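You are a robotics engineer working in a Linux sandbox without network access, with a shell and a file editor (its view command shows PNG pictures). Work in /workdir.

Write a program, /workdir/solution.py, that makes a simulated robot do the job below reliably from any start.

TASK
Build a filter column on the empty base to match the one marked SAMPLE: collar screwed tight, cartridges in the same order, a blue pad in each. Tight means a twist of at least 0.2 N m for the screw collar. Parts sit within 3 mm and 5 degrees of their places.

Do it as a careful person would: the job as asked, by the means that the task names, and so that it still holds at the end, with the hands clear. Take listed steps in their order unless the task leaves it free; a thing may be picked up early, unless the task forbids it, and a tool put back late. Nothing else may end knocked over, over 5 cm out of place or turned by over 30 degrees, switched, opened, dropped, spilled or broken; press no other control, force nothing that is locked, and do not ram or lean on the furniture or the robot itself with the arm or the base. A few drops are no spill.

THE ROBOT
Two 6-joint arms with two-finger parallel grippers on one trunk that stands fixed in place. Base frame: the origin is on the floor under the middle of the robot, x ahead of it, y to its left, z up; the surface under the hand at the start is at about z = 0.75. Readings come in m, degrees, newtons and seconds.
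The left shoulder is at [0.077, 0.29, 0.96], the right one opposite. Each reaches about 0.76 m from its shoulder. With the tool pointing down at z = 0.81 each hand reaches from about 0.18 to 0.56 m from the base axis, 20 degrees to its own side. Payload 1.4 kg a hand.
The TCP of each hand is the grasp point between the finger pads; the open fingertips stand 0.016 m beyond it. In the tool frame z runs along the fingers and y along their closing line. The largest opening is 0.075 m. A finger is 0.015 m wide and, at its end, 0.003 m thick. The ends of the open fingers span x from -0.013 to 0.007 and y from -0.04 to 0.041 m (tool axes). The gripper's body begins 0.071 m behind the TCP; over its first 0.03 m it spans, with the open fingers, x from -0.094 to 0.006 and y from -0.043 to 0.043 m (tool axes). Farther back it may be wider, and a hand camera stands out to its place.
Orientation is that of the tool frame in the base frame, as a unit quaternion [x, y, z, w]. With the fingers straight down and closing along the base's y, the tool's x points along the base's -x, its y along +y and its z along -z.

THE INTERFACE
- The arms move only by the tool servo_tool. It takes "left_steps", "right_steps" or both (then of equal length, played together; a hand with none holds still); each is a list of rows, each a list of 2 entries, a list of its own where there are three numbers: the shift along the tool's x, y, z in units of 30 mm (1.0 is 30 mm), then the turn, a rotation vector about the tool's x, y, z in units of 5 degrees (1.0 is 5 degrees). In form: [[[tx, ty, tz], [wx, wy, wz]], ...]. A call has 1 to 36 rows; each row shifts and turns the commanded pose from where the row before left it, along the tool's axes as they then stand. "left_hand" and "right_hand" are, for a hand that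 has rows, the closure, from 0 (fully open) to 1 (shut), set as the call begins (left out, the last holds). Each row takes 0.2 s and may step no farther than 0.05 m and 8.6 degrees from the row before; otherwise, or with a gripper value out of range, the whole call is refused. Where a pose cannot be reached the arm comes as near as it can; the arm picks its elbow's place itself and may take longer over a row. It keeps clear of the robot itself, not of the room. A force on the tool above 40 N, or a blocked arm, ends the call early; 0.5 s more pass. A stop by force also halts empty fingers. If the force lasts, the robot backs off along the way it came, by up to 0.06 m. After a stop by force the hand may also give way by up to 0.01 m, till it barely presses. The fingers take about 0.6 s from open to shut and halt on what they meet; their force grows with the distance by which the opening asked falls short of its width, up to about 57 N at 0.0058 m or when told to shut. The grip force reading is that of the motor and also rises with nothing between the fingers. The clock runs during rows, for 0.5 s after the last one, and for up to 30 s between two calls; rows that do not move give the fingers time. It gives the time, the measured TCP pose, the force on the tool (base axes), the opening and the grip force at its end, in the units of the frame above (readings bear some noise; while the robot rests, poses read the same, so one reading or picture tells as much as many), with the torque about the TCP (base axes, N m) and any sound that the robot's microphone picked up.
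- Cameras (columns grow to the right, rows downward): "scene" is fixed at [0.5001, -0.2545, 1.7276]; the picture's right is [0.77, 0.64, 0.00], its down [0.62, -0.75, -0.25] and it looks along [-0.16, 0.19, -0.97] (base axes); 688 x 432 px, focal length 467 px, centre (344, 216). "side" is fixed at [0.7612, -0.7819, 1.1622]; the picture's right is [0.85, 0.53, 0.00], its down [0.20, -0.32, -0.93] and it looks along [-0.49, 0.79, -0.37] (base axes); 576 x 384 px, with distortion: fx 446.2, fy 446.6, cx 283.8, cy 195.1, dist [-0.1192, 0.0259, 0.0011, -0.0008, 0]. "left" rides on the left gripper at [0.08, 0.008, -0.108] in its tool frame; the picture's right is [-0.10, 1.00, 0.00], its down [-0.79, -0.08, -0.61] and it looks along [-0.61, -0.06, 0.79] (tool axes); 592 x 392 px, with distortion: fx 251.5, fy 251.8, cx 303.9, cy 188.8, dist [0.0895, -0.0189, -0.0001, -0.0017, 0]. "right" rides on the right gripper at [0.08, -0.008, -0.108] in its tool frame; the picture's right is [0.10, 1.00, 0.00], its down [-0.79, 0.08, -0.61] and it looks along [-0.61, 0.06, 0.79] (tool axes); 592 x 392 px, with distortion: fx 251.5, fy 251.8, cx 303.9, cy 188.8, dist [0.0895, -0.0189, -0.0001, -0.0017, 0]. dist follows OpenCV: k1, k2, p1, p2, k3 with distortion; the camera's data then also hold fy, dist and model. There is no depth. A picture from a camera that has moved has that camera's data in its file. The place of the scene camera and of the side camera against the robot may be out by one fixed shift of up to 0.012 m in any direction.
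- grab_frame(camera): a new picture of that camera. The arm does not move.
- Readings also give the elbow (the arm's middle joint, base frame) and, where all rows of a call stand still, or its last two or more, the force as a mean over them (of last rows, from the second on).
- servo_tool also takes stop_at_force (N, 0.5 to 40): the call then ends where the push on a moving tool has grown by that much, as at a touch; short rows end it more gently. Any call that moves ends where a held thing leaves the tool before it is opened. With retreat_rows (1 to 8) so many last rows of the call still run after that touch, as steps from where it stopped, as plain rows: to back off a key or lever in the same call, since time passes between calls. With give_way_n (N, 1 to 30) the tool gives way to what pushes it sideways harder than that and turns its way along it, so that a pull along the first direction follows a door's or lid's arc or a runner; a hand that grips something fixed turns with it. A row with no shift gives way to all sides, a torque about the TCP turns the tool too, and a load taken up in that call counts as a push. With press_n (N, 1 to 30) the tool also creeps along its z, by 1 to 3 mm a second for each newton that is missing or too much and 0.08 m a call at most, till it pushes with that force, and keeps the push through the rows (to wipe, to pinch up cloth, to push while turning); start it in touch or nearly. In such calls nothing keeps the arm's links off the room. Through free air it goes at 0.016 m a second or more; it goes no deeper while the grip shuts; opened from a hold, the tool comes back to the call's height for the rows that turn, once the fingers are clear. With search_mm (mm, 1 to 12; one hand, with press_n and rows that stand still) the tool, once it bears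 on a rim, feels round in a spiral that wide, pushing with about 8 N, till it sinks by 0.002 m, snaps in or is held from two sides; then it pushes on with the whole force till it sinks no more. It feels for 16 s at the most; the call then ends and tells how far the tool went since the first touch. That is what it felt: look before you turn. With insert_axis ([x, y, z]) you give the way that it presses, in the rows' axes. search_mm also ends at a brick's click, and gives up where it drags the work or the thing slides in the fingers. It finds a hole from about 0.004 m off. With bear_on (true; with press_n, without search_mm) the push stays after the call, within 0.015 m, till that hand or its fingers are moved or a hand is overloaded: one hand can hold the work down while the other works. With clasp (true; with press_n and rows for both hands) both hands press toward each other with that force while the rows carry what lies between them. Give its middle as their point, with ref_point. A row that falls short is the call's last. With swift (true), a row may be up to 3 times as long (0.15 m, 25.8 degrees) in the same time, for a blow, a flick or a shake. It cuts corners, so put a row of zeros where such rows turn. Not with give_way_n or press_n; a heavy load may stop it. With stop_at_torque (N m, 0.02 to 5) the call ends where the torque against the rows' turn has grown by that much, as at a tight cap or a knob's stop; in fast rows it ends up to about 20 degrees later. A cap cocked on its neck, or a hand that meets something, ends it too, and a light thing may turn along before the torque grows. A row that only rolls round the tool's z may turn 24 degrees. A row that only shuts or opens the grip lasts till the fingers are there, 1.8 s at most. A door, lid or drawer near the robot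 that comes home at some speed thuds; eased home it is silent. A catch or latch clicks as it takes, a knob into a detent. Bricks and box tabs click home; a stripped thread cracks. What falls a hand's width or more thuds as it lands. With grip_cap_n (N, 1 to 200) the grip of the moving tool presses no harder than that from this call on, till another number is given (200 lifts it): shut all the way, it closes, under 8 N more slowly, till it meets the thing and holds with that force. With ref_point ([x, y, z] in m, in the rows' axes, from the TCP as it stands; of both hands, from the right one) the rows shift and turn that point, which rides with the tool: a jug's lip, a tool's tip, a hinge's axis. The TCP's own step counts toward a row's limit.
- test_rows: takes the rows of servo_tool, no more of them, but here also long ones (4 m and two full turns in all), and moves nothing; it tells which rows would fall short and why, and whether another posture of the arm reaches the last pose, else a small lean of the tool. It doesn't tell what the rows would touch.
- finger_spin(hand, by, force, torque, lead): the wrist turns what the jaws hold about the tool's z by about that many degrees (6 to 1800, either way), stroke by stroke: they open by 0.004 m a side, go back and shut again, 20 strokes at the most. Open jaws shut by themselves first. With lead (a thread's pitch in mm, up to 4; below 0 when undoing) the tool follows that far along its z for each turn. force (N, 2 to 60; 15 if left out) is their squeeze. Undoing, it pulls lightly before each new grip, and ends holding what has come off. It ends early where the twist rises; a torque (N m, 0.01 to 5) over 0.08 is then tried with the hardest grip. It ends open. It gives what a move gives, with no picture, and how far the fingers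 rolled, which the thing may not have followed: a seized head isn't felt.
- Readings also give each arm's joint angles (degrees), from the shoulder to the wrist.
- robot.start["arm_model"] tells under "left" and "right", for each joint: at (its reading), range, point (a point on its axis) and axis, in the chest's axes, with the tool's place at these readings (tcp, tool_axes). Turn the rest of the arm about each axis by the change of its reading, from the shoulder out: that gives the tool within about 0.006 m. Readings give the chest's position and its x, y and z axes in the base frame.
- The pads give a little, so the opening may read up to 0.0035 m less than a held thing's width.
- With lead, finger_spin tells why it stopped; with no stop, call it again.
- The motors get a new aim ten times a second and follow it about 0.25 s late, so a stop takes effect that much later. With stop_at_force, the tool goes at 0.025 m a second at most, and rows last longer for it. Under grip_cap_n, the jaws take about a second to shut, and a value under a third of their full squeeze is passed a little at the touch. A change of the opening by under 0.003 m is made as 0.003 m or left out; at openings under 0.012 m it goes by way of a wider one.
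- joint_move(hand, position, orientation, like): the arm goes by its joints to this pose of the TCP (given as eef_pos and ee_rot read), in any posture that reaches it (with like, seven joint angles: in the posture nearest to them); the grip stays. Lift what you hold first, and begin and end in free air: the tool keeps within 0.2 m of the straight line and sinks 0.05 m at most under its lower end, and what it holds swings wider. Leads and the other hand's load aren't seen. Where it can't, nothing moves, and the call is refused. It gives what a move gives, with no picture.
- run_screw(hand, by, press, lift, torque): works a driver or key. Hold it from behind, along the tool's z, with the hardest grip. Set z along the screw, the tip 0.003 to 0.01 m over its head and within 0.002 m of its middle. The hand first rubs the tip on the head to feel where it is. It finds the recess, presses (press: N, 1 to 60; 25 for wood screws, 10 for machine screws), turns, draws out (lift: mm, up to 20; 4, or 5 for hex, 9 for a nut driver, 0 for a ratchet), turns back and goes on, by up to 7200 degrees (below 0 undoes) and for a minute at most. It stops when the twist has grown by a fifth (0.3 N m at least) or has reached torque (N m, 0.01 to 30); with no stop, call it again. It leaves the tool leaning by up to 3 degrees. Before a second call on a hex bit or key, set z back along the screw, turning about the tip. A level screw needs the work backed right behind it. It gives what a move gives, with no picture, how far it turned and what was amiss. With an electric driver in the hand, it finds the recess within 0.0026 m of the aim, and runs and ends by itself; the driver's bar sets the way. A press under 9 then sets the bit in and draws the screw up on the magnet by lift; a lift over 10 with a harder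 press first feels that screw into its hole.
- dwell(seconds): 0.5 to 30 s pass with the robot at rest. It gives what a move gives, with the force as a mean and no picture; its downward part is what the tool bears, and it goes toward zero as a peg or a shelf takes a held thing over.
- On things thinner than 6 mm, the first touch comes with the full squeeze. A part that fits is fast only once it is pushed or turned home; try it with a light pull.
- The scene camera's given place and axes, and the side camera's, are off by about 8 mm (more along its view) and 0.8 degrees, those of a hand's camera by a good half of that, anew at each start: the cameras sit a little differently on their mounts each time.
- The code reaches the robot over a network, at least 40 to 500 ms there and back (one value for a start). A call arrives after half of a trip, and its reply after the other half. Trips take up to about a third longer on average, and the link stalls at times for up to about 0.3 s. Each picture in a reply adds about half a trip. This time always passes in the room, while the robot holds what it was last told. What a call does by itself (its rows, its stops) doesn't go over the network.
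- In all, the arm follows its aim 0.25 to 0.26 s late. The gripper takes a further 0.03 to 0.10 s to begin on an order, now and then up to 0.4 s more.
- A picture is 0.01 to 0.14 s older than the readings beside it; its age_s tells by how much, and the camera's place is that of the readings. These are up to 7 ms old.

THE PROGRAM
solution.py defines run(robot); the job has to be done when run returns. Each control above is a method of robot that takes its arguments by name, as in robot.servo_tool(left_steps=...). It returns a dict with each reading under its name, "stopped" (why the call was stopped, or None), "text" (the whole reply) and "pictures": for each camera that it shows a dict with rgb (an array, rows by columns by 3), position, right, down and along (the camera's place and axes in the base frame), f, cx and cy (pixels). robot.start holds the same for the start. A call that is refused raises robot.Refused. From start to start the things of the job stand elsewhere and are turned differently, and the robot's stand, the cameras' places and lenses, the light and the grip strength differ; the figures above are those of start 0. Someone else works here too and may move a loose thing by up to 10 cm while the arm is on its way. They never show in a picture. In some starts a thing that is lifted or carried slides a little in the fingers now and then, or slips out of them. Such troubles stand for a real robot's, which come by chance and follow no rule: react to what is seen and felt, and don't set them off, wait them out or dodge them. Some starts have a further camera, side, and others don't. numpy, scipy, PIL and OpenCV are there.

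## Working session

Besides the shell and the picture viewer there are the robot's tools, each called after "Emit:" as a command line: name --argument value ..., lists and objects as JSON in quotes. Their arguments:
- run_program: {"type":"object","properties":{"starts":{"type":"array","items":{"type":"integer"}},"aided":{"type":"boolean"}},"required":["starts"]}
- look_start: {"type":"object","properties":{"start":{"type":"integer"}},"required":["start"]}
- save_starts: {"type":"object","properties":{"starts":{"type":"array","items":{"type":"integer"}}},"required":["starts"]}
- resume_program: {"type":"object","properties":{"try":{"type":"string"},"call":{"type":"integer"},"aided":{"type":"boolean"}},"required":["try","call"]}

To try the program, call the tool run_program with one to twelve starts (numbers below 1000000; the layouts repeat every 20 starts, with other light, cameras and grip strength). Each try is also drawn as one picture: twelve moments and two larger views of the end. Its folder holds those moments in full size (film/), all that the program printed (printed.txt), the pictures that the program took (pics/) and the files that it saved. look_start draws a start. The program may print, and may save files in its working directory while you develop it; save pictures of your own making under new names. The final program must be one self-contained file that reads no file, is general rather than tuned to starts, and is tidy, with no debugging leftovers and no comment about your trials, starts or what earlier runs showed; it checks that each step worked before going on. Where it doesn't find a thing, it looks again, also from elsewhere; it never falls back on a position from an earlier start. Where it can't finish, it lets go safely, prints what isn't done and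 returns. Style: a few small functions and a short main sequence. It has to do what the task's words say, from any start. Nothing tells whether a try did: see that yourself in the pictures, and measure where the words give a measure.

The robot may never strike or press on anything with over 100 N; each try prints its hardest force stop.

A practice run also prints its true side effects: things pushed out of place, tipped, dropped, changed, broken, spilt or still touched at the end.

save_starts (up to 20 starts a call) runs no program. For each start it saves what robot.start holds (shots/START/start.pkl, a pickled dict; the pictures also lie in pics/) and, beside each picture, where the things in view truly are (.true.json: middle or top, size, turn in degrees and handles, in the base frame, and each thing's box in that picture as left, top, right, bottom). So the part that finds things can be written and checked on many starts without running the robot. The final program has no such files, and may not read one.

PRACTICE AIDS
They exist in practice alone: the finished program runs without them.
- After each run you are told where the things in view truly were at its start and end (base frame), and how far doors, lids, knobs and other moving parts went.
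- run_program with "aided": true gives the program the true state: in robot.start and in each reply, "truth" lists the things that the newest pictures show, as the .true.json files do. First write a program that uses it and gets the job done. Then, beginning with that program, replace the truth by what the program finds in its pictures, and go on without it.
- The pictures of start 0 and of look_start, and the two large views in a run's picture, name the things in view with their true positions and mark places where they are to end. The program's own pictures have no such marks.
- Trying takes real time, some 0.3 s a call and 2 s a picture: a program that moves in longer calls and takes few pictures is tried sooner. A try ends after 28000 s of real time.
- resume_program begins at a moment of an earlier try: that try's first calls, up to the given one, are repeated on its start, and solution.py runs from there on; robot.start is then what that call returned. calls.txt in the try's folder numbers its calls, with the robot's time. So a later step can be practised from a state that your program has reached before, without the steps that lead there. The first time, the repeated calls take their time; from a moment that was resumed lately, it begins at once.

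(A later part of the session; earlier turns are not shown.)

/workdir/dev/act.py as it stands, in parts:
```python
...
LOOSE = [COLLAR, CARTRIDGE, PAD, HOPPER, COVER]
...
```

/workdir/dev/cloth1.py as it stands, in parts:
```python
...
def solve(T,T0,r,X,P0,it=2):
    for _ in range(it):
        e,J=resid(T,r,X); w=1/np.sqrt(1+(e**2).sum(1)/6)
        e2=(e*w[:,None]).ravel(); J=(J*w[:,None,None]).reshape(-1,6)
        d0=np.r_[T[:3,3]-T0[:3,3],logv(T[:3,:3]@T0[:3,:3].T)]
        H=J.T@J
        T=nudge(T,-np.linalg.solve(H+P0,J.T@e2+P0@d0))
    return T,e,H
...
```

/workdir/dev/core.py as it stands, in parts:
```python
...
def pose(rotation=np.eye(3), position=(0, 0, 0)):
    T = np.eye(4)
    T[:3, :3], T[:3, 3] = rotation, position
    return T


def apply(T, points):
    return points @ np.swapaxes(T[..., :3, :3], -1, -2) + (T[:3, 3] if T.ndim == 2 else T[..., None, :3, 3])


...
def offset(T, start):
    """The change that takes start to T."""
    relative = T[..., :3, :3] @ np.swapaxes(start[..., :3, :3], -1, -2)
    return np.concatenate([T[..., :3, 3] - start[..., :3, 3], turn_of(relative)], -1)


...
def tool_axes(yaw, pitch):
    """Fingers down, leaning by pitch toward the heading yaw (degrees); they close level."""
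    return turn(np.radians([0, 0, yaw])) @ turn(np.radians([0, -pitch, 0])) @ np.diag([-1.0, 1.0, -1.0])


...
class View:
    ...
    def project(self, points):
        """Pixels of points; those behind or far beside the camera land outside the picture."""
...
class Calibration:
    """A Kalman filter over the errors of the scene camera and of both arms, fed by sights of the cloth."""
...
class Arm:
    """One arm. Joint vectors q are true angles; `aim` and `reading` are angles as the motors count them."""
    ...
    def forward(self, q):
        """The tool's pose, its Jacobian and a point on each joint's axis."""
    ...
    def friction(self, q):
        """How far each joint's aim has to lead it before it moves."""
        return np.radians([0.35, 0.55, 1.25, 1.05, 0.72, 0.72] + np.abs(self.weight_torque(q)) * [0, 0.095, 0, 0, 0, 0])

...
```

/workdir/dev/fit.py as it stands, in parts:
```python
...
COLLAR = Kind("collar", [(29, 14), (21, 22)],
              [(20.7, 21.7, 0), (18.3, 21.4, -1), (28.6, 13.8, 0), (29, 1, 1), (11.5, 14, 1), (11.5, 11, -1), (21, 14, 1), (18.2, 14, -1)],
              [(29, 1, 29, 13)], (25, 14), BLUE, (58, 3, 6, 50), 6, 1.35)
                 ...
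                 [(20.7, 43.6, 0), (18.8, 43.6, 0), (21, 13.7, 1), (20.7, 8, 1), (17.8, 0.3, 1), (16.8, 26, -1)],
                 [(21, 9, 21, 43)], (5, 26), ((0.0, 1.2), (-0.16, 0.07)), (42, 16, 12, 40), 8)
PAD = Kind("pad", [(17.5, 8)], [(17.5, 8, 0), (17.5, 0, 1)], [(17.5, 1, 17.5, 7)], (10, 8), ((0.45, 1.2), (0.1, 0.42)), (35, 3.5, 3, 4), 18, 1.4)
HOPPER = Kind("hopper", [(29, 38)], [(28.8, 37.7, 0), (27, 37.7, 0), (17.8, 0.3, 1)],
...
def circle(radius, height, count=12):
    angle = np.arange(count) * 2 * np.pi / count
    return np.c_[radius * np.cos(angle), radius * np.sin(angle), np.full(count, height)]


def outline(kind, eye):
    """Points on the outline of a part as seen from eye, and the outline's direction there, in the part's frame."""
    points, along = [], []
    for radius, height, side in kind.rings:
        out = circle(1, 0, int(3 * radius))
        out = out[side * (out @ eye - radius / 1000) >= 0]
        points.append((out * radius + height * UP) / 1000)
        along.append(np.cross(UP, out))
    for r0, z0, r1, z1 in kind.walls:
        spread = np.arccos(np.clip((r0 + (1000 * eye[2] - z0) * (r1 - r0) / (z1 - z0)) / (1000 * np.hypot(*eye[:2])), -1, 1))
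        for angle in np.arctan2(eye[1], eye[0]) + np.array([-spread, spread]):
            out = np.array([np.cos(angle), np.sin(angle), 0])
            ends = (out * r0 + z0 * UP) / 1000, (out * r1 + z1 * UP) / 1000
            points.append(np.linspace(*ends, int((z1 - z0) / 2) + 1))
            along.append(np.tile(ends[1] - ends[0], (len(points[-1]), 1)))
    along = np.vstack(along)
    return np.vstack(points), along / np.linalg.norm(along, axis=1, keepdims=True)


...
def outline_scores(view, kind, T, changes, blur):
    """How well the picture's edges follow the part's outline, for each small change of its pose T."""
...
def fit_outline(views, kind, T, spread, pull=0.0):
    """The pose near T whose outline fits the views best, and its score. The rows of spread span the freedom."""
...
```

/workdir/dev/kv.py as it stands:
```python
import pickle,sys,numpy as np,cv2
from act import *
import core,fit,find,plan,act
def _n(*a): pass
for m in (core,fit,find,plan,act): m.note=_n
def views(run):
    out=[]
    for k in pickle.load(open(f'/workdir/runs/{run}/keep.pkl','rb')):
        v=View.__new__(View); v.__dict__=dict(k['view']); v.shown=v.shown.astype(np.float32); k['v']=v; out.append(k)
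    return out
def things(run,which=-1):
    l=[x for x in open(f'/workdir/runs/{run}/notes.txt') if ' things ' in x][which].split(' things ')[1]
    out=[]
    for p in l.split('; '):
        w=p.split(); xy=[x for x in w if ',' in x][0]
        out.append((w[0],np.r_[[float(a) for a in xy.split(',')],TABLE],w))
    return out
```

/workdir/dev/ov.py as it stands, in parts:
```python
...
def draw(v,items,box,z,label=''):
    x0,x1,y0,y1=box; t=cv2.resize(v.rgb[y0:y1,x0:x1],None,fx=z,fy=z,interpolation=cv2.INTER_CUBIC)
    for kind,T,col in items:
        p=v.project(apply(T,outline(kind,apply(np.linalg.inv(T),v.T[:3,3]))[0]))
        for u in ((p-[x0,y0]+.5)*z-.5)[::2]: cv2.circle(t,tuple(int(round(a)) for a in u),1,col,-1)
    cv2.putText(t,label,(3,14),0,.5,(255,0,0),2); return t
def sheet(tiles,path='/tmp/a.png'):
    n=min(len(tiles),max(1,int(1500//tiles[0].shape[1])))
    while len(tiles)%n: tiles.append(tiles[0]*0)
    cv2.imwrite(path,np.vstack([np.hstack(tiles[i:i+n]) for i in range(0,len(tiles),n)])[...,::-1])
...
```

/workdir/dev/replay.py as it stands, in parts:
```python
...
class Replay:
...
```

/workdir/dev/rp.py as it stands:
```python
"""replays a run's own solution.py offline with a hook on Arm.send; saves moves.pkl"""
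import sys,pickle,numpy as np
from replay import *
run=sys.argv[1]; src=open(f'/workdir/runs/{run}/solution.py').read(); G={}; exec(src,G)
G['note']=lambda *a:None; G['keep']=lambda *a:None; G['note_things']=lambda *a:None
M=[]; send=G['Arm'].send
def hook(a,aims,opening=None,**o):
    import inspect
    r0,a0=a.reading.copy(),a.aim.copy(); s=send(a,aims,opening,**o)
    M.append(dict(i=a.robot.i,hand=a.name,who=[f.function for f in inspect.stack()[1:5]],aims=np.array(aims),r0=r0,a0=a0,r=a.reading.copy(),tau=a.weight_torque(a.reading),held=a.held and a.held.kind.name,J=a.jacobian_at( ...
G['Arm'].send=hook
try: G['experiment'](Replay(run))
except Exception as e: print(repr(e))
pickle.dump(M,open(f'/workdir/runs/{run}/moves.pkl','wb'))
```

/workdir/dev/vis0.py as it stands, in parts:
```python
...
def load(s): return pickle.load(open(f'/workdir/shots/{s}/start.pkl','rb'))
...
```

View /tmp/a.png

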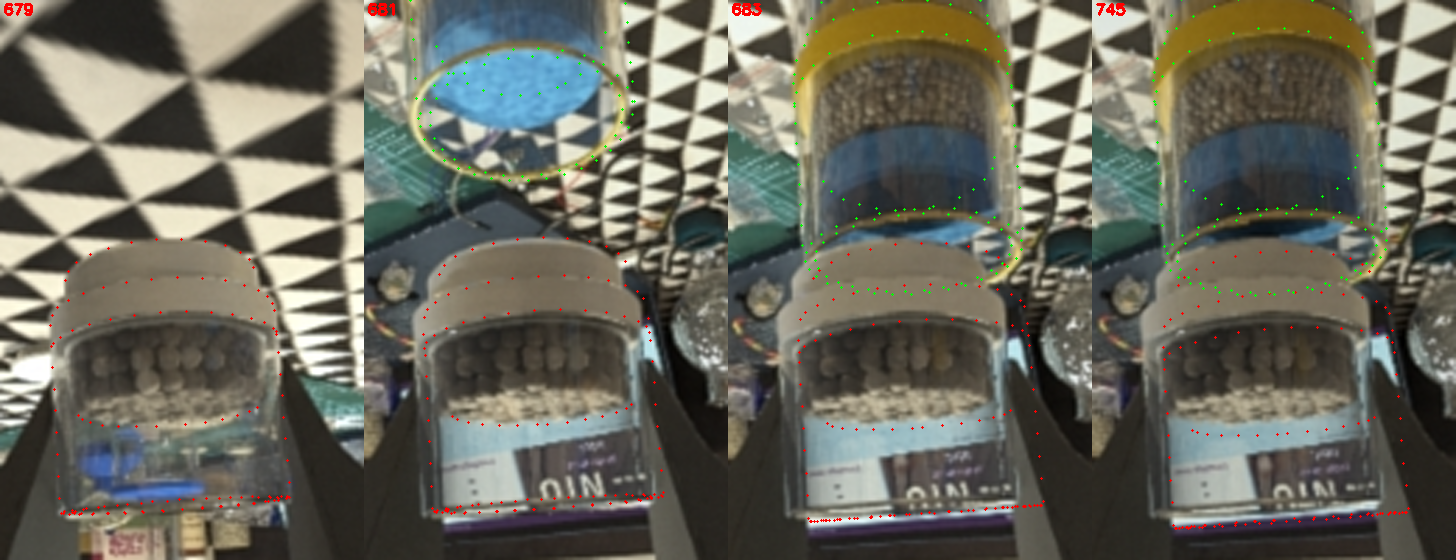

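```bash
cd /workdir/dev && cat > t_hold.py <<'E'
from kv import *
import sys
np.set_printoptions(precision=1,suppress=True,linewidth=200)
KS={k.name:k for k in LOOSE}
def squared(hold): return pose(tool_axes(0, np.degrees(np.arctan2(-hold[0, 2], -hold[2, 2]))).T, hold[:3, 3])
for run in sys.argv[1:]:
    prev=None; n=0
    for k in views(run):
        if not k['held']: prev=None; continue
        v=k['v']; kind=KS[k['held']]
        if prev is None: first=k; n=0; H=k['hold'].copy(); print(); print(k['call'],k['hand'][0],kind.name[:4],round(np.degrees(np.arctan2(-H[0,2],-H[2,2]))),'y%.1f'%(H[1,3]*1000),end=': ')
        n+=1; prev=k
        if n>3: continue
        sq=np.diag([1,min(1,k['gap']/kind.width) if kind is PAD else 1,1,1]); T=v.tool@H@sq; y=v.tool[:3,1]; up=T[:3,2]; out=np.cross(y,up); no=np.zeros(3)
        if n==1:
            T,_=fit_outline([v],kind,T,[np.r_[.001*y,no]],.01); H[1,3]=(np.linalg.inv(v.tool)@T)[1,3]; print('y%.1f'%(H[1,3]*1000),end=' ')
        s0=outline_scores(v,kind,T,np.zeros((1,6)),.8)[0]
        F,s=fit_outline([v],kind,T,[np.r_[.002*out,no],np.r_[.003*up,no],np.r_[no,.06*y]],.02); d=offset(F,T)
        # image shift against the first view
        c=v.project(apply(T,np.array([[0,0,min(.012,kind.height/2)]])))[0].round().astype(int); g=lambda im,m:cv2.GaussianBlur(im[c[1]-22-m:c[1]+23+m,c[0]-20-m:c[0]+21+m].mean(2).astype(np.float32),(0,0),.8)
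        r=cv2.matchTemplate(g(v.rgb,10),g(first['v'].rgb,0),cv2.TM_CCOEFF_NORMED); i,j=np.unravel_index(r.argmax(),r.shape)
        print('| %.2f>%.2f'%(s0,s),'%.1f %.1f %.0f°'%(d[:3]@out*1000,d[:3]@up*1000,np.degrees(d[3:]@y)),'px%d'%(i-10) if i!=10 else '',end=' ')
E
python3 t_hold.py 022_start42 022_start54 | cut -c1-150
```

```text
45 r coll 15 y0.9: y1.1 | 1.59>1.65 -0.7 0.9 0°  | 1.78>1.83 0.2 0.2 -1° px6 | 1.74>1.85 0.2 0.4 -0° px7 
228 r cart 14 y0.6: y0.6 | 1.50>1.51 -0.2 0.0 0°  | 1.55>1.56 0.2 -0.1 -0° px7 | 1.60>1.61 -0.1 0.1 -0° px7 
274 r pad 19 y0.8: y0.6 | 1.99>2.15 -0.3 0.4 3°  | 1.61>1.88 0.3 -0.1 3° px2 | 1.59>2.41 0.2 -0.0 4° px-2 
314 r cart 20 y0.7: y0.7 | 1.26>1.27 -0.7 0.2 1°  | 1.43>1.45 0.3 -0.1 -0° px-2 | 1.57>1.60 0.3 -0.0 -0° px2 
356 r pad 25 y0.7: y0.6 | 1.88>2.31 -0.4 0.3 3°  | 1.62>2.04 -0.4 0.4 3°  | 1.61>2.05 -0.3 0.4 3°  
387 r cart 25 y0.4: y0.5 | 1.52>1.55 -0.2 1.2 -2°  | 1.53>1.54 0.3 -0.1 -0°  | 1.62>1.69 0.7 -0.1 -0°  
435 r pad 25 y0.6: y0.6 | 1.54>1.94 -1.4 1.8 3°  | 1.36>2.18 1.0 0.3 3° px-10 | 1.37>2.18 0.9 0.4 3° px-10 
470 r cart 29 y0.2: y0.3 | 0.96>1.12 -0.5 -0.5 2°  | 0.35>1.37 -1.5 -2.0 -1° px-5 | 0.60>1.21 -1.8 -1.9 -1° px-5 
518 l pad 35 y0.0: y-0.6 | 1.53>1.84 1.4 -0.2 2°  | 1.16>2.26 1.8 0.1 1° px1 
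554 r pad 29 y0.7: y0.7 | 1.67>2.05 -0.7 0.5 2°  | 0.35>2.08 -1.1 -2.0 2° px-6 | 0.33>2.13 -1.1 -2.1 2° px-6 
590 r hopp 35 y0.5: y0.5 | 2.15>2.18 0.1 -0.1 0°  | 2.07>2.52 2.0 -1.4 1°  | 1.95>2.44 -0.8 1.2 -1° px1 
701 r cove 35 y0.5: y0.6 | 1.42>1.47 0.4 -0.1 0°  | 1.70>1.73 0.2 -0.1 0°  | 1.60>1.82 -0.4 -0.4 -5°  
51 r coll 40 y-0.4: y-0.7 | 1.29>1.35 0.7 -0.2 0°  | 1.44>1.46 0.4 -0.1 0° px1 | 1.55>1.62 0.2 0.2 -1° px1 
315 r cart 45 y-0.4: y-0.6 | 1.02>1.49 1.3 0.4 -2°  | 1.00>1.34 -0.6 1.1 -0° px-8 | 1.06>1.32 -1.6 1.3 -1° px-10 
367 l pad 35 y0.0: y1.2 | 1.60>2.20 0.1 0.6 1°  | 1.34>2.04 0.5 0.6 0° px-9 | 1.47>1.86 0.9 0.1 0° px-8 
408 r cart 50 y-0.0: y-0.1 | 1.11>1.37 -1.6 1.3 -2°  | 1.12>1.62 -2.2 1.4 -2°  | 1.16>1.64 -2.1 1.3 -2°  
466 l pad 40 y1.6: y1.7 | 1.82>2.11 -0.1 0.1 2°  | 1.81>2.13 -1.6 0.8 0° px9 | 1.98>2.05 -0.8 0.4 -0° px-6 
503 l cart 40 y1.7: y2.0 | 1.30>1.68 1.1 -0.4 2°  | 1.13>1.91 0.0 0.9 -1° px-10 | 1.30>1.99 0.2 0.5 -0° px-10 
562 l pad 44 y1.3: y1.9 | 1.47>1.80 -0.0 0.4 0°  | 0.24>2.18 0.1 -2.2 0° px-10 | 0.19>2.26 -0.0 -2.3 0° px-10 
606 r cart 56 y-0.2: y-0.8 | 1.34>1.52 -1.2 -0.2 2°  | 0.15>1.08 1.9 -2.5 -5° px-7 | 0.21>1.04 0.2 -2.0 -3° px-7 
679 l cart 45 y1.7: y3.4 | 0.92>1.14 1.1 -1.5 3°  | 0.81>1.53 -6.1 1.7 2° px-1 | 0.71>1.43 -1.8 2.8 1°  
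1096 l cart 45 y1.9: y1.6 | 0.99>1.06 1.2 -0.5 -0°  | 1.22>1.58 -4.2 1.3 1° px-1 | 1.00>1.50 -2.7 3.0 1° px-1 
1618 l cart 45 y1.2: y1.5 | 0.97>1.07 0.7 -0.4 -0°  | 1.18>1.64 -4.2 1.3 1° px-1 | 1.07>1.48 -2.9 3.0 1° px-1 
1985 l cart 45 y1.6: y1.5 | 0.95>1.02 1.4 -0.4 -1°  | 1.14>1.73 -4.5 1.2 2° px-1 | 0.98>1.58 -3.0 2.6 1°  
2432 l pad 44 y1.9: y1.7 | 1.87>2.20 -1.1 0.5 1°  | 2.22>2.35 -2.1 0.5 1° px-10 | 2.30>2.37 -0.3 0.1 1° px-1 
2470 l hopp 50 y1.1: y1.2 | 1.61>2.84 -3.5 1.5 1°  | 1.76>2.36 -0.7 -0.7 2°  | 2.30>2.68 -0.1 0.2 1° px-1 
2541 l hopp 50 y1.3: y1.1 | 2.37>2.80 -1.8 0.6 2°  | 1.79>2.68 0.2 0.7 -2°  | 2.37>2.83 -1.5 0.7 2°  
2617 l hopp 50 y1.3: y1.3 | 2.24>2.97 -0.2 -0.0 2°  | 2.49>2.61 -0.4 0.2 0°  | 2.31>3.01 -0.3 -0.0 2°  
2689 l hopp 50 y1.5: y1.1 | 2.19>2.62 -1.0 0.3 2°  | 1.68>2.56 0.4 0.6 -1°  | 2.28>2.74 -0.9 0.3 2°  
2762 l hopp 50 y1.2: y1.1 | 2.31>2.78 -0.0 -0.2 2°  | 1.86>2.67 1.9 -0.8 2°  
```

```bash
cd /workdir/dev && sed -i "s/^try: G\['experiment'\]/G['print']=lambda *a:None\ntry: G['experiment']/" rp.py && cat replay.py && time python3 rp.py 022_start42; for s in 40 42 54; do grep '   turn' ../runs/022_start$s/notes.txt | tail -7 | awk '{printf "%s:%s ", $3, $4}'; echo; done
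```

```text
import pickle,numpy as np
class End(Exception): pass
class Replay:
    class Refused(Exception): pass
    def __init__(s,d,quiet=True):
        s.log=pickle.load(open(f'/workdir/runs/{d}/log.pkl','rb')); s.start=s.log[0][2]; s.i=0; s.quiet=quiet
    def __getattr__(s,name):
        def call(**kw):
            s.i+=1
            if s.i>=len(s.log): raise End()
            n,k,r=s.log[s.i]
            if n!=name: raise End(f'call {s.i}: {name} vs {n}')
            return r
        return call
    def note(s,*a):
        if not s.quiet: print(f'[{s.i}]',*a)
-10:0.11 -20:0.06 -30:0.06 60:0.12 50:0.21 40:0.33 30:0.44 
-10:0.16 -20:0.10 -30:0.12 60:0.13 50:0.22 40:0.32 30:0.50 
0:0.18 -10:0.15 -20:0.15 -30:0.11 -40:0.24 -50:0.39 -60:0.44 
real	1m1.256s
user	1m1.317s
sys	0m1.255s
```

```bash
cd /workdir/dev && cat > x1.py <<'E'
from ov import *
tiles=[]
for run,calls in (('022_start42',(470,554)),('022_start54',(562,606))):
    V=views(run)
    for c in calls:
        i=[k['call'] for k in V].index(c)
        for k in V[i:i+2]:
            v=k['v']; H=np.linalg.inv(V[i]['v'].T)@V[i]['v'].tool@V[i]['hold']
            tiles.append(draw(v,[(KS[k['held']],v.T@H@np.diag([1,min(1,k['gap']/.035),1,1]),(255,0,0))],(245,365,85,215),3,f"{k['call']} {k['gap']}"))
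        print(c,(np.linalg.inv(V[i]['v'].tool)@V[i]['v'].T)[:3,3]*1000,(np.linalg.inv(V[i+1]['v'].tool)@V[i+1]['v'].T)[:3,3]*1000)
sheet(tiles)
E
python3 x1.py
```

```text
470 [  82.85448411   -8.10403872 -108.73106463] [  82.84942801   -8.09168901 -108.76124204]
554 [  82.85717656   -8.09126118 -108.7832802 ] [  82.85747257   -8.10196822 -108.79289616]
562 [  79.05403703   11.05706247 -102.14156428] [  79.08806865   11.05485025 -102.07174459]
606 [  80.46061729   -8.9541041  -113.1781732 ] [  80.45784824   -8.94774651 -113.18104457]
```

View /tmp/a.png

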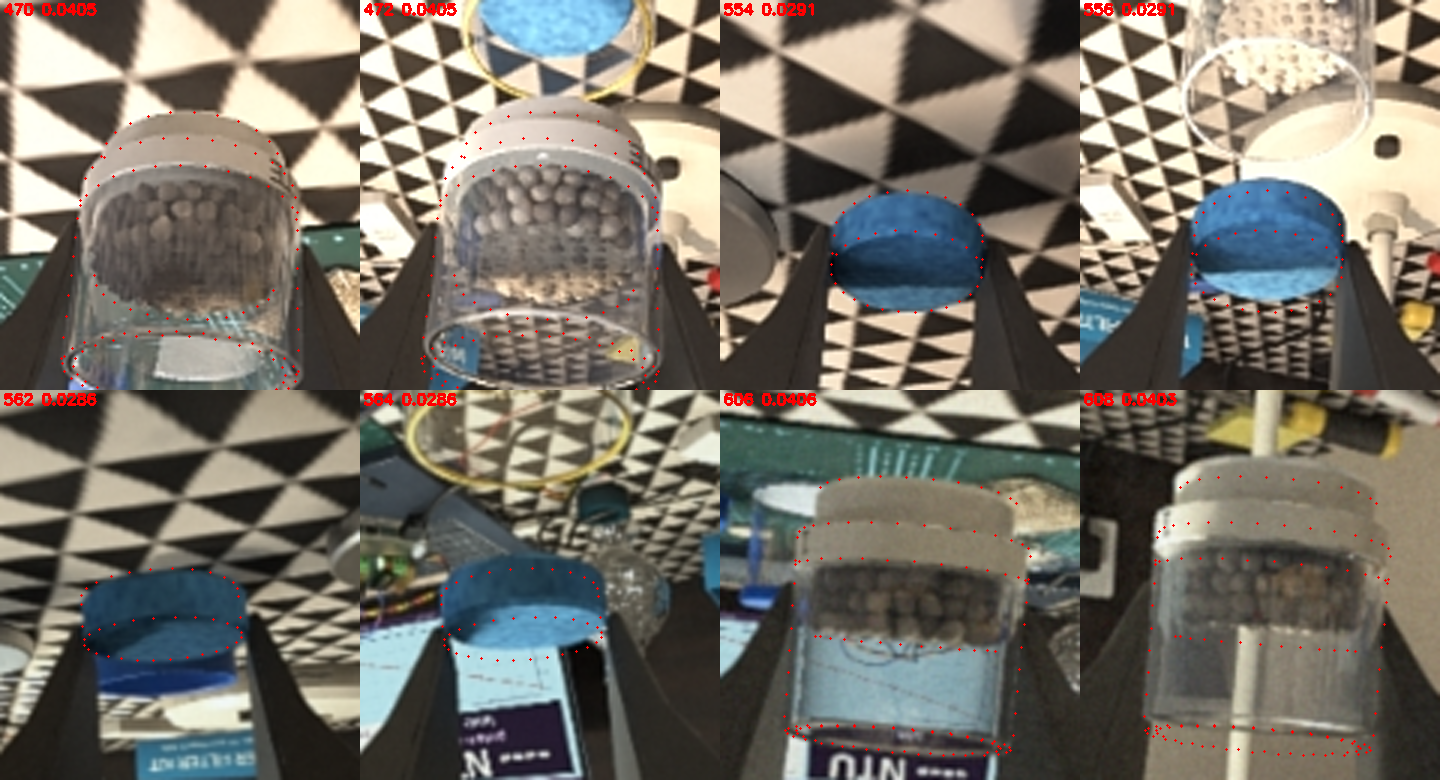

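```bash
cd /workdir/dev && cat > an11.py <<'E'
from core import *
from replay import Replay
import pickle,sys
np.set_printoptions(precision=2,suppress=True,linewidth=200)
r=sys.argv[1]; M=pickle.load(open(f'/workdir/runs/{r}/moves.pkl','rb')); arm=Arm(Replay(r),'right',Calibration())
R={}
for m in M:
    if m['hand']=='left' or 'follow' not in m['who'][:2] or len(m['aims'])<4: continue
    A=m['aims']; lead=np.degrees(A[-1]-m['r']); mv=np.degrees(m['r']-m['r0']); F=np.degrees(arm.friction(m['r'])); sg=np.sign(A[-1]-A[-4])
    who='move' if m['who'][2] in('move','park','survey') else m['who'][2]
    for j in range(6):
        if sg[j]*mv[j]>.8 and abs(np.degrees(A[-1]-A[-4])[j])>.05: R.setdefault((who,j),[]).append(sg[j]*lead[j]-F[j])
    if who=='insert': print(m['i'],len(A),'elbow',np.degrees(m['r'][2]).round(),'moved',mv[1:4],'lead',lead[1:4],'F',F[1].round(2))
for who in sorted({k[0] for k in R}): print(who,' | '.join('%d: %.2f±%.2f'%(len(R.get((who,j),[])),np.median(R.get((who,j),[9])),np.std(R.get((who,j),[9]))) for j in range(6)))
E
python3 an11.py 022_start42
```

```text
48 7 elbow 61.0 moved [ 0.43  4.72 -4.48] lead [ 1.53  0.36 -0.67] F 1.75
231 6 elbow 56.0 moved [ 0.01  5.09 -4.4 ] lead [-2.28  1.17 -1.27] F 1.75
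277 7 elbow 64.0 moved [ 0.22  5.11 -5.  ] lead [ 1.52  0.28 -0.47] F 1.69
317 6 elbow 60.0 moved [-0.15  5.33 -4.38] lead [-2.04  1.13 -1.16] F 1.7
359 6 elbow 74.0 moved [ 0.69  3.9  -4.49] lead [ 1.05  0.92 -1.04] F 1.61
390 7 elbow 64.0 moved [-0.76  6.69 -5.22] lead [-2.04  1.1  -1.4 ] F 1.64
438 6 elbow 65.0 moved [-3.59 10.55 -9.45] lead [-2.39  1.95 -1.8 ] F 1.61
473 6 elbow 64.0 moved [-0.54  5.67 -4.6 ] lead [-1.87  0.71 -1.22] F 1.6
557 6 elbow 58.0 moved [-0.95  5.8  -4.48] lead [-1.81  1.11 -1.34] F 1.6
593 6 elbow 66.0 moved [-1.33  6.75 -5.77] lead [-1.72  0.97 -1.16] F 1.54
611 7 elbow 66.0 moved [-2.68  0.7   1.57] lead [-1.83  0.66  0.53] F 1.54
638 7 elbow 65.0 moved [-2.25 -0.8   2.03] lead [-1.95 -0.78  0.67] F 1.54
663 7 elbow 65.0 moved [-2.55  0.6   1.53] lead [-2.12  0.95  0.49] F 1.55
704 6 elbow 57.0 moved [-2.47  8.71 -6.07] lead [-2.16  1.51 -1.58] F 1.55
insert 0: 9.00±0.00 | 7: 0.41±0.21 | 12: -0.21±0.44 | 14: 0.11±0.41 | 0: 9.00±0.00 | 0: 9.00±0.00
let_go 0: 9.00±0.00 | 7: -0.19±0.20 | 11: 0.23±0.48 | 11: 0.20±0.27 | 0: 9.00±0.00 | 0: 9.00±0.00
move 37: 0.02±0.12 | 39: -0.22±0.25 | 35: -0.39±0.30 | 31: -0.23±0.27 | 30: -0.00±0.17 | 34: 0.00±0.23
take 0: 9.00±0.00 | 20: -0.09±0.23 | 18: -0.21±0.27 | 21: -0.10±0.26 | 0: 9.00±0.00 | 0: 9.00±0.00
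tighten 0: 9.00±0.00 | 1: 0.39±0.00 | 6: 0.33±0.40 | 7: 0.06±0.32 | 5: -0.17±0.08 | 5: 0.13±0.07
```

```bash
cd /workdir/dev && cat > an12.py <<'E'
from core import *
from replay import Replay
import sys
np.set_printoptions(precision=2,suppress=True,linewidth=200)
for run,hand in (('022_start54','left'),('022_start54','right'),('022_start42','right')):
    R=Replay(run); a=Arm(R,hand,Calibration()); out=[]
    for i,(n,k,r) in enumerate(R.log):
        if r.get('t') is None: continue
        q=np.radians(r[hand+'_joint angles'])[a.JOINTS]; T=pose(Rotation.from_quat(r[hand+'_ee_rot']).as_matrix(),r[hand+'_eef_pos'])
        F,J,_=a.forward(q); d=offset(T,F); out.append(np.r_[np.degrees(q[2]),d[:3]*1000,np.degrees(d[3:]),np.degrees(np.linalg.solve(J,d))[1:4]])
    o=np.array(out); print(run,hand)
    for lo,hi in ((0,30),(30,40),(40,50),(50,70),(70,100),(100,180)):
        m=(o[:,0]>lo)&(o[:,0]<=hi)
        if m.sum(): print(lo,m.sum(),np.median(o[m,1:],0))
R=Replay('022_start54')
for i in (344,384,440,479,540,578,743,2406,2447):
    r=R.log[i][2]; print(i,r['left_joint angles'][3],r['right_joint angles'][3],end='; ')
print(); print(R.log[109][1],R.log[109][2]['text'][:150],R.log[108][2]['t'],R.log[109][2]['t']); print([l for i in range(108,122) for l in R.log[i][2].get('text','').split('\n') if 'short' in l or 'reach' in l])
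E
python3 an12.py
```

```text
022_start54 left
0 46 [ 0.13  0.12 -0.19 -0.    0.01  0.03  0.05 -0.05  0.06]
30 43 [ 0.03 -0.05  0.01  0.03 -0.01  0.01  0.06 -0.16  0.08]
40 54 [ 0.11 -0.03 -0.2  -0.   -0.01  0.01  0.03 -0.01 -0.  ]
50 1662 [ 0.09 -0.02 -0.09  0.   -0.    0.02  0.02 -0.01 -0.01]
70 41 [ 0.17 -0.04  0.02 -0.   -0.02  0.02  0.02 -0.01 -0.02]
100 629 [ 0.05 -0.03 -0.14  0.01 -0.    0.02  0.02  0.01 -0.03]
022_start54 right
30 2 [-0.18  0.28  0.52 -0.06  0.02 -0.01  0.27 -0.66  0.45]
40 7 [-0.1  -0.02  0.02 -0.06  0.05  0.02  0.09 -0.2   0.19]
50 89 [ 0.12  0.06 -0.19 -0.01  0.01 -0.01  0.06 -0.09  0.04]
70 29 [ 0.12 -0.13 -0.19 -0.02  0.   -0.02  0.03 -0.02 -0.03]
100 2348 [ 0.23 -0.06 -0.07 -0.   -0.   -0.    0.05 -0.02 -0.03]
022_start42 right
30 2 [ 0.19  0.18 -0.01  0.05 -0.01 -0.    0.05 -0.07 -0.01]
40 7 [ 0.06  0.2  -0.32  0.02  0.04 -0.02  0.1  -0.12  0.05]
50 417 [ 0.01  0.22 -0.04  0.   -0.    0.02  0.03 -0.04  0.01]
70 29 [-0.11  0.15 -0.2  -0.03  0.01  0.01  0.03 -0.04  0.04]
100 172 [ 0.1   0.2   0.03 -0.01 -0.    0.02  0.   -0.02 -0.01]
344 126.9 52.3; 384 58.4 126.4; 440 126.3 53.8; 479 62.2 125.9; 540 57.6 126.2; 578 62.0 126.2; 743 61.9 126.1; 2406 60.0 126.6; 2447 55.8 126.6; 
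{'hand': 'left', 'position': [0.5893768528060228, 0.03661988640731789, 0.8306366264099255], 'orientation': [-0.16380510238461507, 0.9494616917314863, 0.02204838233005014, 0.26684125094103767], 'like': [29.425980281152295, 73.42574577493964, 0.0, 23.92011667651739, 59.21149716316771, 110.98616015250033, 44.612573211346636]} t: 221.1
left_eef_pos: [0.5815, 0.0424, 0.8119]
left_ee_rot: [-0.161, 0.954, 0.039, 0.248]
left_contact_force: [9.3, -4.9, -2.3]
left_torque: [0.09, 0 220.3 221.1
[]
```

```bash
cd /workdir/dev && cat > ed.py <<'E'
def sub(path, pairs):
    s=open(path).read()
    for a,b in pairs:
        assert s.count(a)==1,(path,a,s.count(a))
        s=s.replace(a,b)
    open(path,'w').write(s)
def between(path,a,b,new):
    s=open(path).read(); i=s.index(a); j=s.index(b,i) if b else len(s); open(path,'w').write(s[:i]+new+s[j:])
E
python3 - <<'E'
from ed import *
sub('fit.py',[('''        out = circle(1, 0, int(3 * radius))
''','''        openness = 1 if side > 0 else np.clip(3 * abs(eye[2] - height / 1000) / np.linalg.norm(eye), 0.25, 1)
        out = circle(1, 0, int(3 * radius * openness))
'''),
('[(21, 9, 21, 43)], (5, 26)','[(21, 9, 21, 43), (21, 8.5, 21, 13.5), (17.8, 1, 17.8, 5)], (5, 26)'),
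('(35, 3.5, 3, 4)','(35, 3, 3, 4)')])
s=open('t_hold.py').read()
a=s.index("        sq=np.diag")
s=s[:a]+'''        sq=np.diag([1,min(1,k['gap']/kind.width) if kind is PAD else 1,1,1]); T=v.tool@H@sq; y=v.tool[:3,1]; up=T[:3,2]; out=np.cross(y,up); no=np.zeros(3)
        if kind is PAD or kind is COLLAR: continue
        if n==1:
            F,_=fit_outline([v],kind,T,[np.r_[.002*y,no],np.r_[.0015*up,no]],.01); print('y%.1f'%((np.linalg.inv(v.tool)@F)[1,3]*1000),end=' ')
        U,s0=fit_outline([v],kind,T,[np.r_[.003*up,no]],.02)
        F,s=fit_outline([v],kind,U,[np.r_[.001*out,no],np.r_[.001*up,no],np.r_[np.cross(.03*y,T[:3,3]-v.tool[:3,3]),.03*y]],.02); d=offset(F,T)
        print('| up %.1f %.2f>%.2f'%(offset(U,T)[:3]@up*1000,s0,s),'%.1f %.1f %.0f°'%(d[:3]@out*1000,d[:3]@up*1000,np.degrees(d[3:]@y)),end=' ')
'''
open('t_hold.py','w').write(s)
E
python3 t_hold.py 022_start42 022_start54 017_start0 | grep '|' | cut -c1-150
```

```text
228 r cart 14 y0.6: y0.6 | up -0.1 1.44>1.43 0.0 -0.2 0° | up 0.0 1.51>1.51 0.1 0.0 -0° | up -0.0 1.58>1.59 -0.1 0.0 -0° 
314 r cart 20 y0.7: y0.8 | up -0.0 1.23>1.25 -0.8 0.2 1° | up 0.1 1.43>1.43 0.3 -0.1 -0° | up 0.2 1.55>1.58 0.5 -0.1 -0° 
387 r cart 25 y0.4: y0.7 | up 0.4 1.44>1.46 0.7 0.0 -0° | up 0.1 1.48>1.49 0.1 0.1 -0° | up 0.1 1.59>1.61 0.8 -0.3 -0° 
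470 r cart 29 y0.2: y0.4 | up -0.5 0.96>1.06 -0.5 -0.5 2° | up -2.7 1.06>1.27 -0.9 -2.4 -1° | up -3.6 0.99>1.04 -0.5 -3.9 1° 
590 r hopp 35 y0.5: y0.6 | up 0.0 2.17>2.19 -0.1 -0.0 0° | up 0.5 2.27>2.36 -0.2 0.7 -1° | up 0.5 2.21>2.45 -0.6 1.1 -1° 
701 r cove 35 y0.5: y0.7 | up 0.3 1.45>1.47 0.3 0.0 0° | up 0.0 1.73>1.76 -0.0 0.0 0° | up -0.1 1.63>1.76 -0.1 -0.7 -4° 
315 r cart 45 y-0.4: y-0.2 | up 0.8 1.43>1.47 0.9 0.7 -1° | up 0.8 1.38>1.41 -0.4 1.0 -0° | up 0.6 1.15>1.23 -0.9 0.9 -0° 
408 r cart 50 y-0.0: y-0.2 | up 0.3 1.10>1.12 -0.6 0.4 0° | up 0.2 1.15>1.20 -1.3 0.4 1° | up 0.2 1.23>1.29 -1.2 1.1 -1° 
503 l cart 40 y1.7: y1.8 | up 0.6 1.61>1.76 1.8 -0.5 0° | up 0.6 1.76>1.78 0.4 0.9 -1° | up 0.5 1.73>1.72 0.5 0.5 -0° 
606 r cart 56 y-0.2: y-0.8 | up 0.1 1.16>1.22 -0.8 -0.3 1° | up -3.3 0.86>0.88 0.9 -3.3 -1° | up -3.0 0.68>0.70 0.2 -2.9 -0° 
679 l cart 45 y1.7: y3.4 | up -0.1 0.81>0.86 0.5 -0.5 1° | up -0.3 1.23>1.34 -1.3 -0.1 2° | up -0.2 1.15>1.24 -1.2 -0.2 2° 
1096 l cart 45 y1.9: y1.6 | up -0.0 1.10>1.15 0.7 -0.3 0° | up -0.3 1.27>1.39 -0.6 -0.6 2° | up -0.1 0.98>1.15 -2.0 0.1 2° 
1618 l cart 45 y1.2: y1.5 | up -0.2 1.02>1.04 0.5 -0.3 0° | up -0.4 1.26>1.30 -0.7 -0.4 1° | up -0.1 1.04>1.08 -0.6 -0.1 1° 
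1985 l cart 45 y1.6: y1.4 | up -0.1 0.96>0.99 1.2 -0.4 -0° | up -0.4 1.10>1.25 -2.2 0.1 2° | up -0.2 0.99>1.12 -2.1 0.0 2° 
2470 l hopp 50 y1.1: y1.2 | up 0.4 2.25>2.60 -3.1 1.4 1° | up -0.1 2.00>2.39 -0.3 -0.7 2° | up 0.2 2.38>2.61 0.2 0.1 1° 
2541 l hopp 50 y1.3: y1.1 | up 0.1 2.35>2.54 -1.6 0.5 2° | up 0.2 1.97>2.62 0.2 0.8 -2° | up 0.1 2.33>2.55 -1.4 0.6 2° 
2617 l hopp 50 y1.3: y1.0 | up 0.3 2.39>2.76 -0.2 -0.1 2° | up 0.2 2.66>2.71 -0.6 0.4 -0° | up 0.3 2.54>2.85 -0.4 -0.0 2° 
2689 l hopp 50 y1.5: y1.0 | up 0.2 2.20>2.42 -1.1 0.4 1° | up 0.8 2.10>2.45 0.4 0.6 -1° | up 0.2 2.29>2.50 -1.2 0.4 1° 
2762 l hopp 50 y1.2: y0.9 | up 0.2 2.41>2.66 -0.1 -0.2 2° | up 0.5 2.07>2.42 -0.1 0.6 -1° 
252 r cart 26 y0.3: y1.2 | up 0.1 1.04>1.05 0.3 -0.0 -0° | up -0.7 1.08>1.09 -0.7 -0.6 2° | up 0.2 1.03>1.04 -0.5 0.6 0° 
330 r cart 25 y1.7: y1.8 | up 0.1 1.21>1.23 -0.5 0.2 0° | up -0.0 1.09>1.10 0.4 -0.2 -0° | up -0.0 1.23>1.24 -1.0 -0.0 2° 
391 r cart 30 y1.5: y2.1 | up 1.1 1.34>1.39 -0.1 1.6 -1° | up 1.2 1.26>1.31 -0.2 1.6 -1° | up -0.1 1.36>1.46 0.3 -0.4 2° 
486 r cart 36 y1.2: y1.5 | up 0.4 0.98>1.05 -0.4 0.8 -1° | up -0.2 1.20>1.34 -1.3 0.8 -0° | up 0.4 1.19>1.37 -0.9 0.8 -0° 
```

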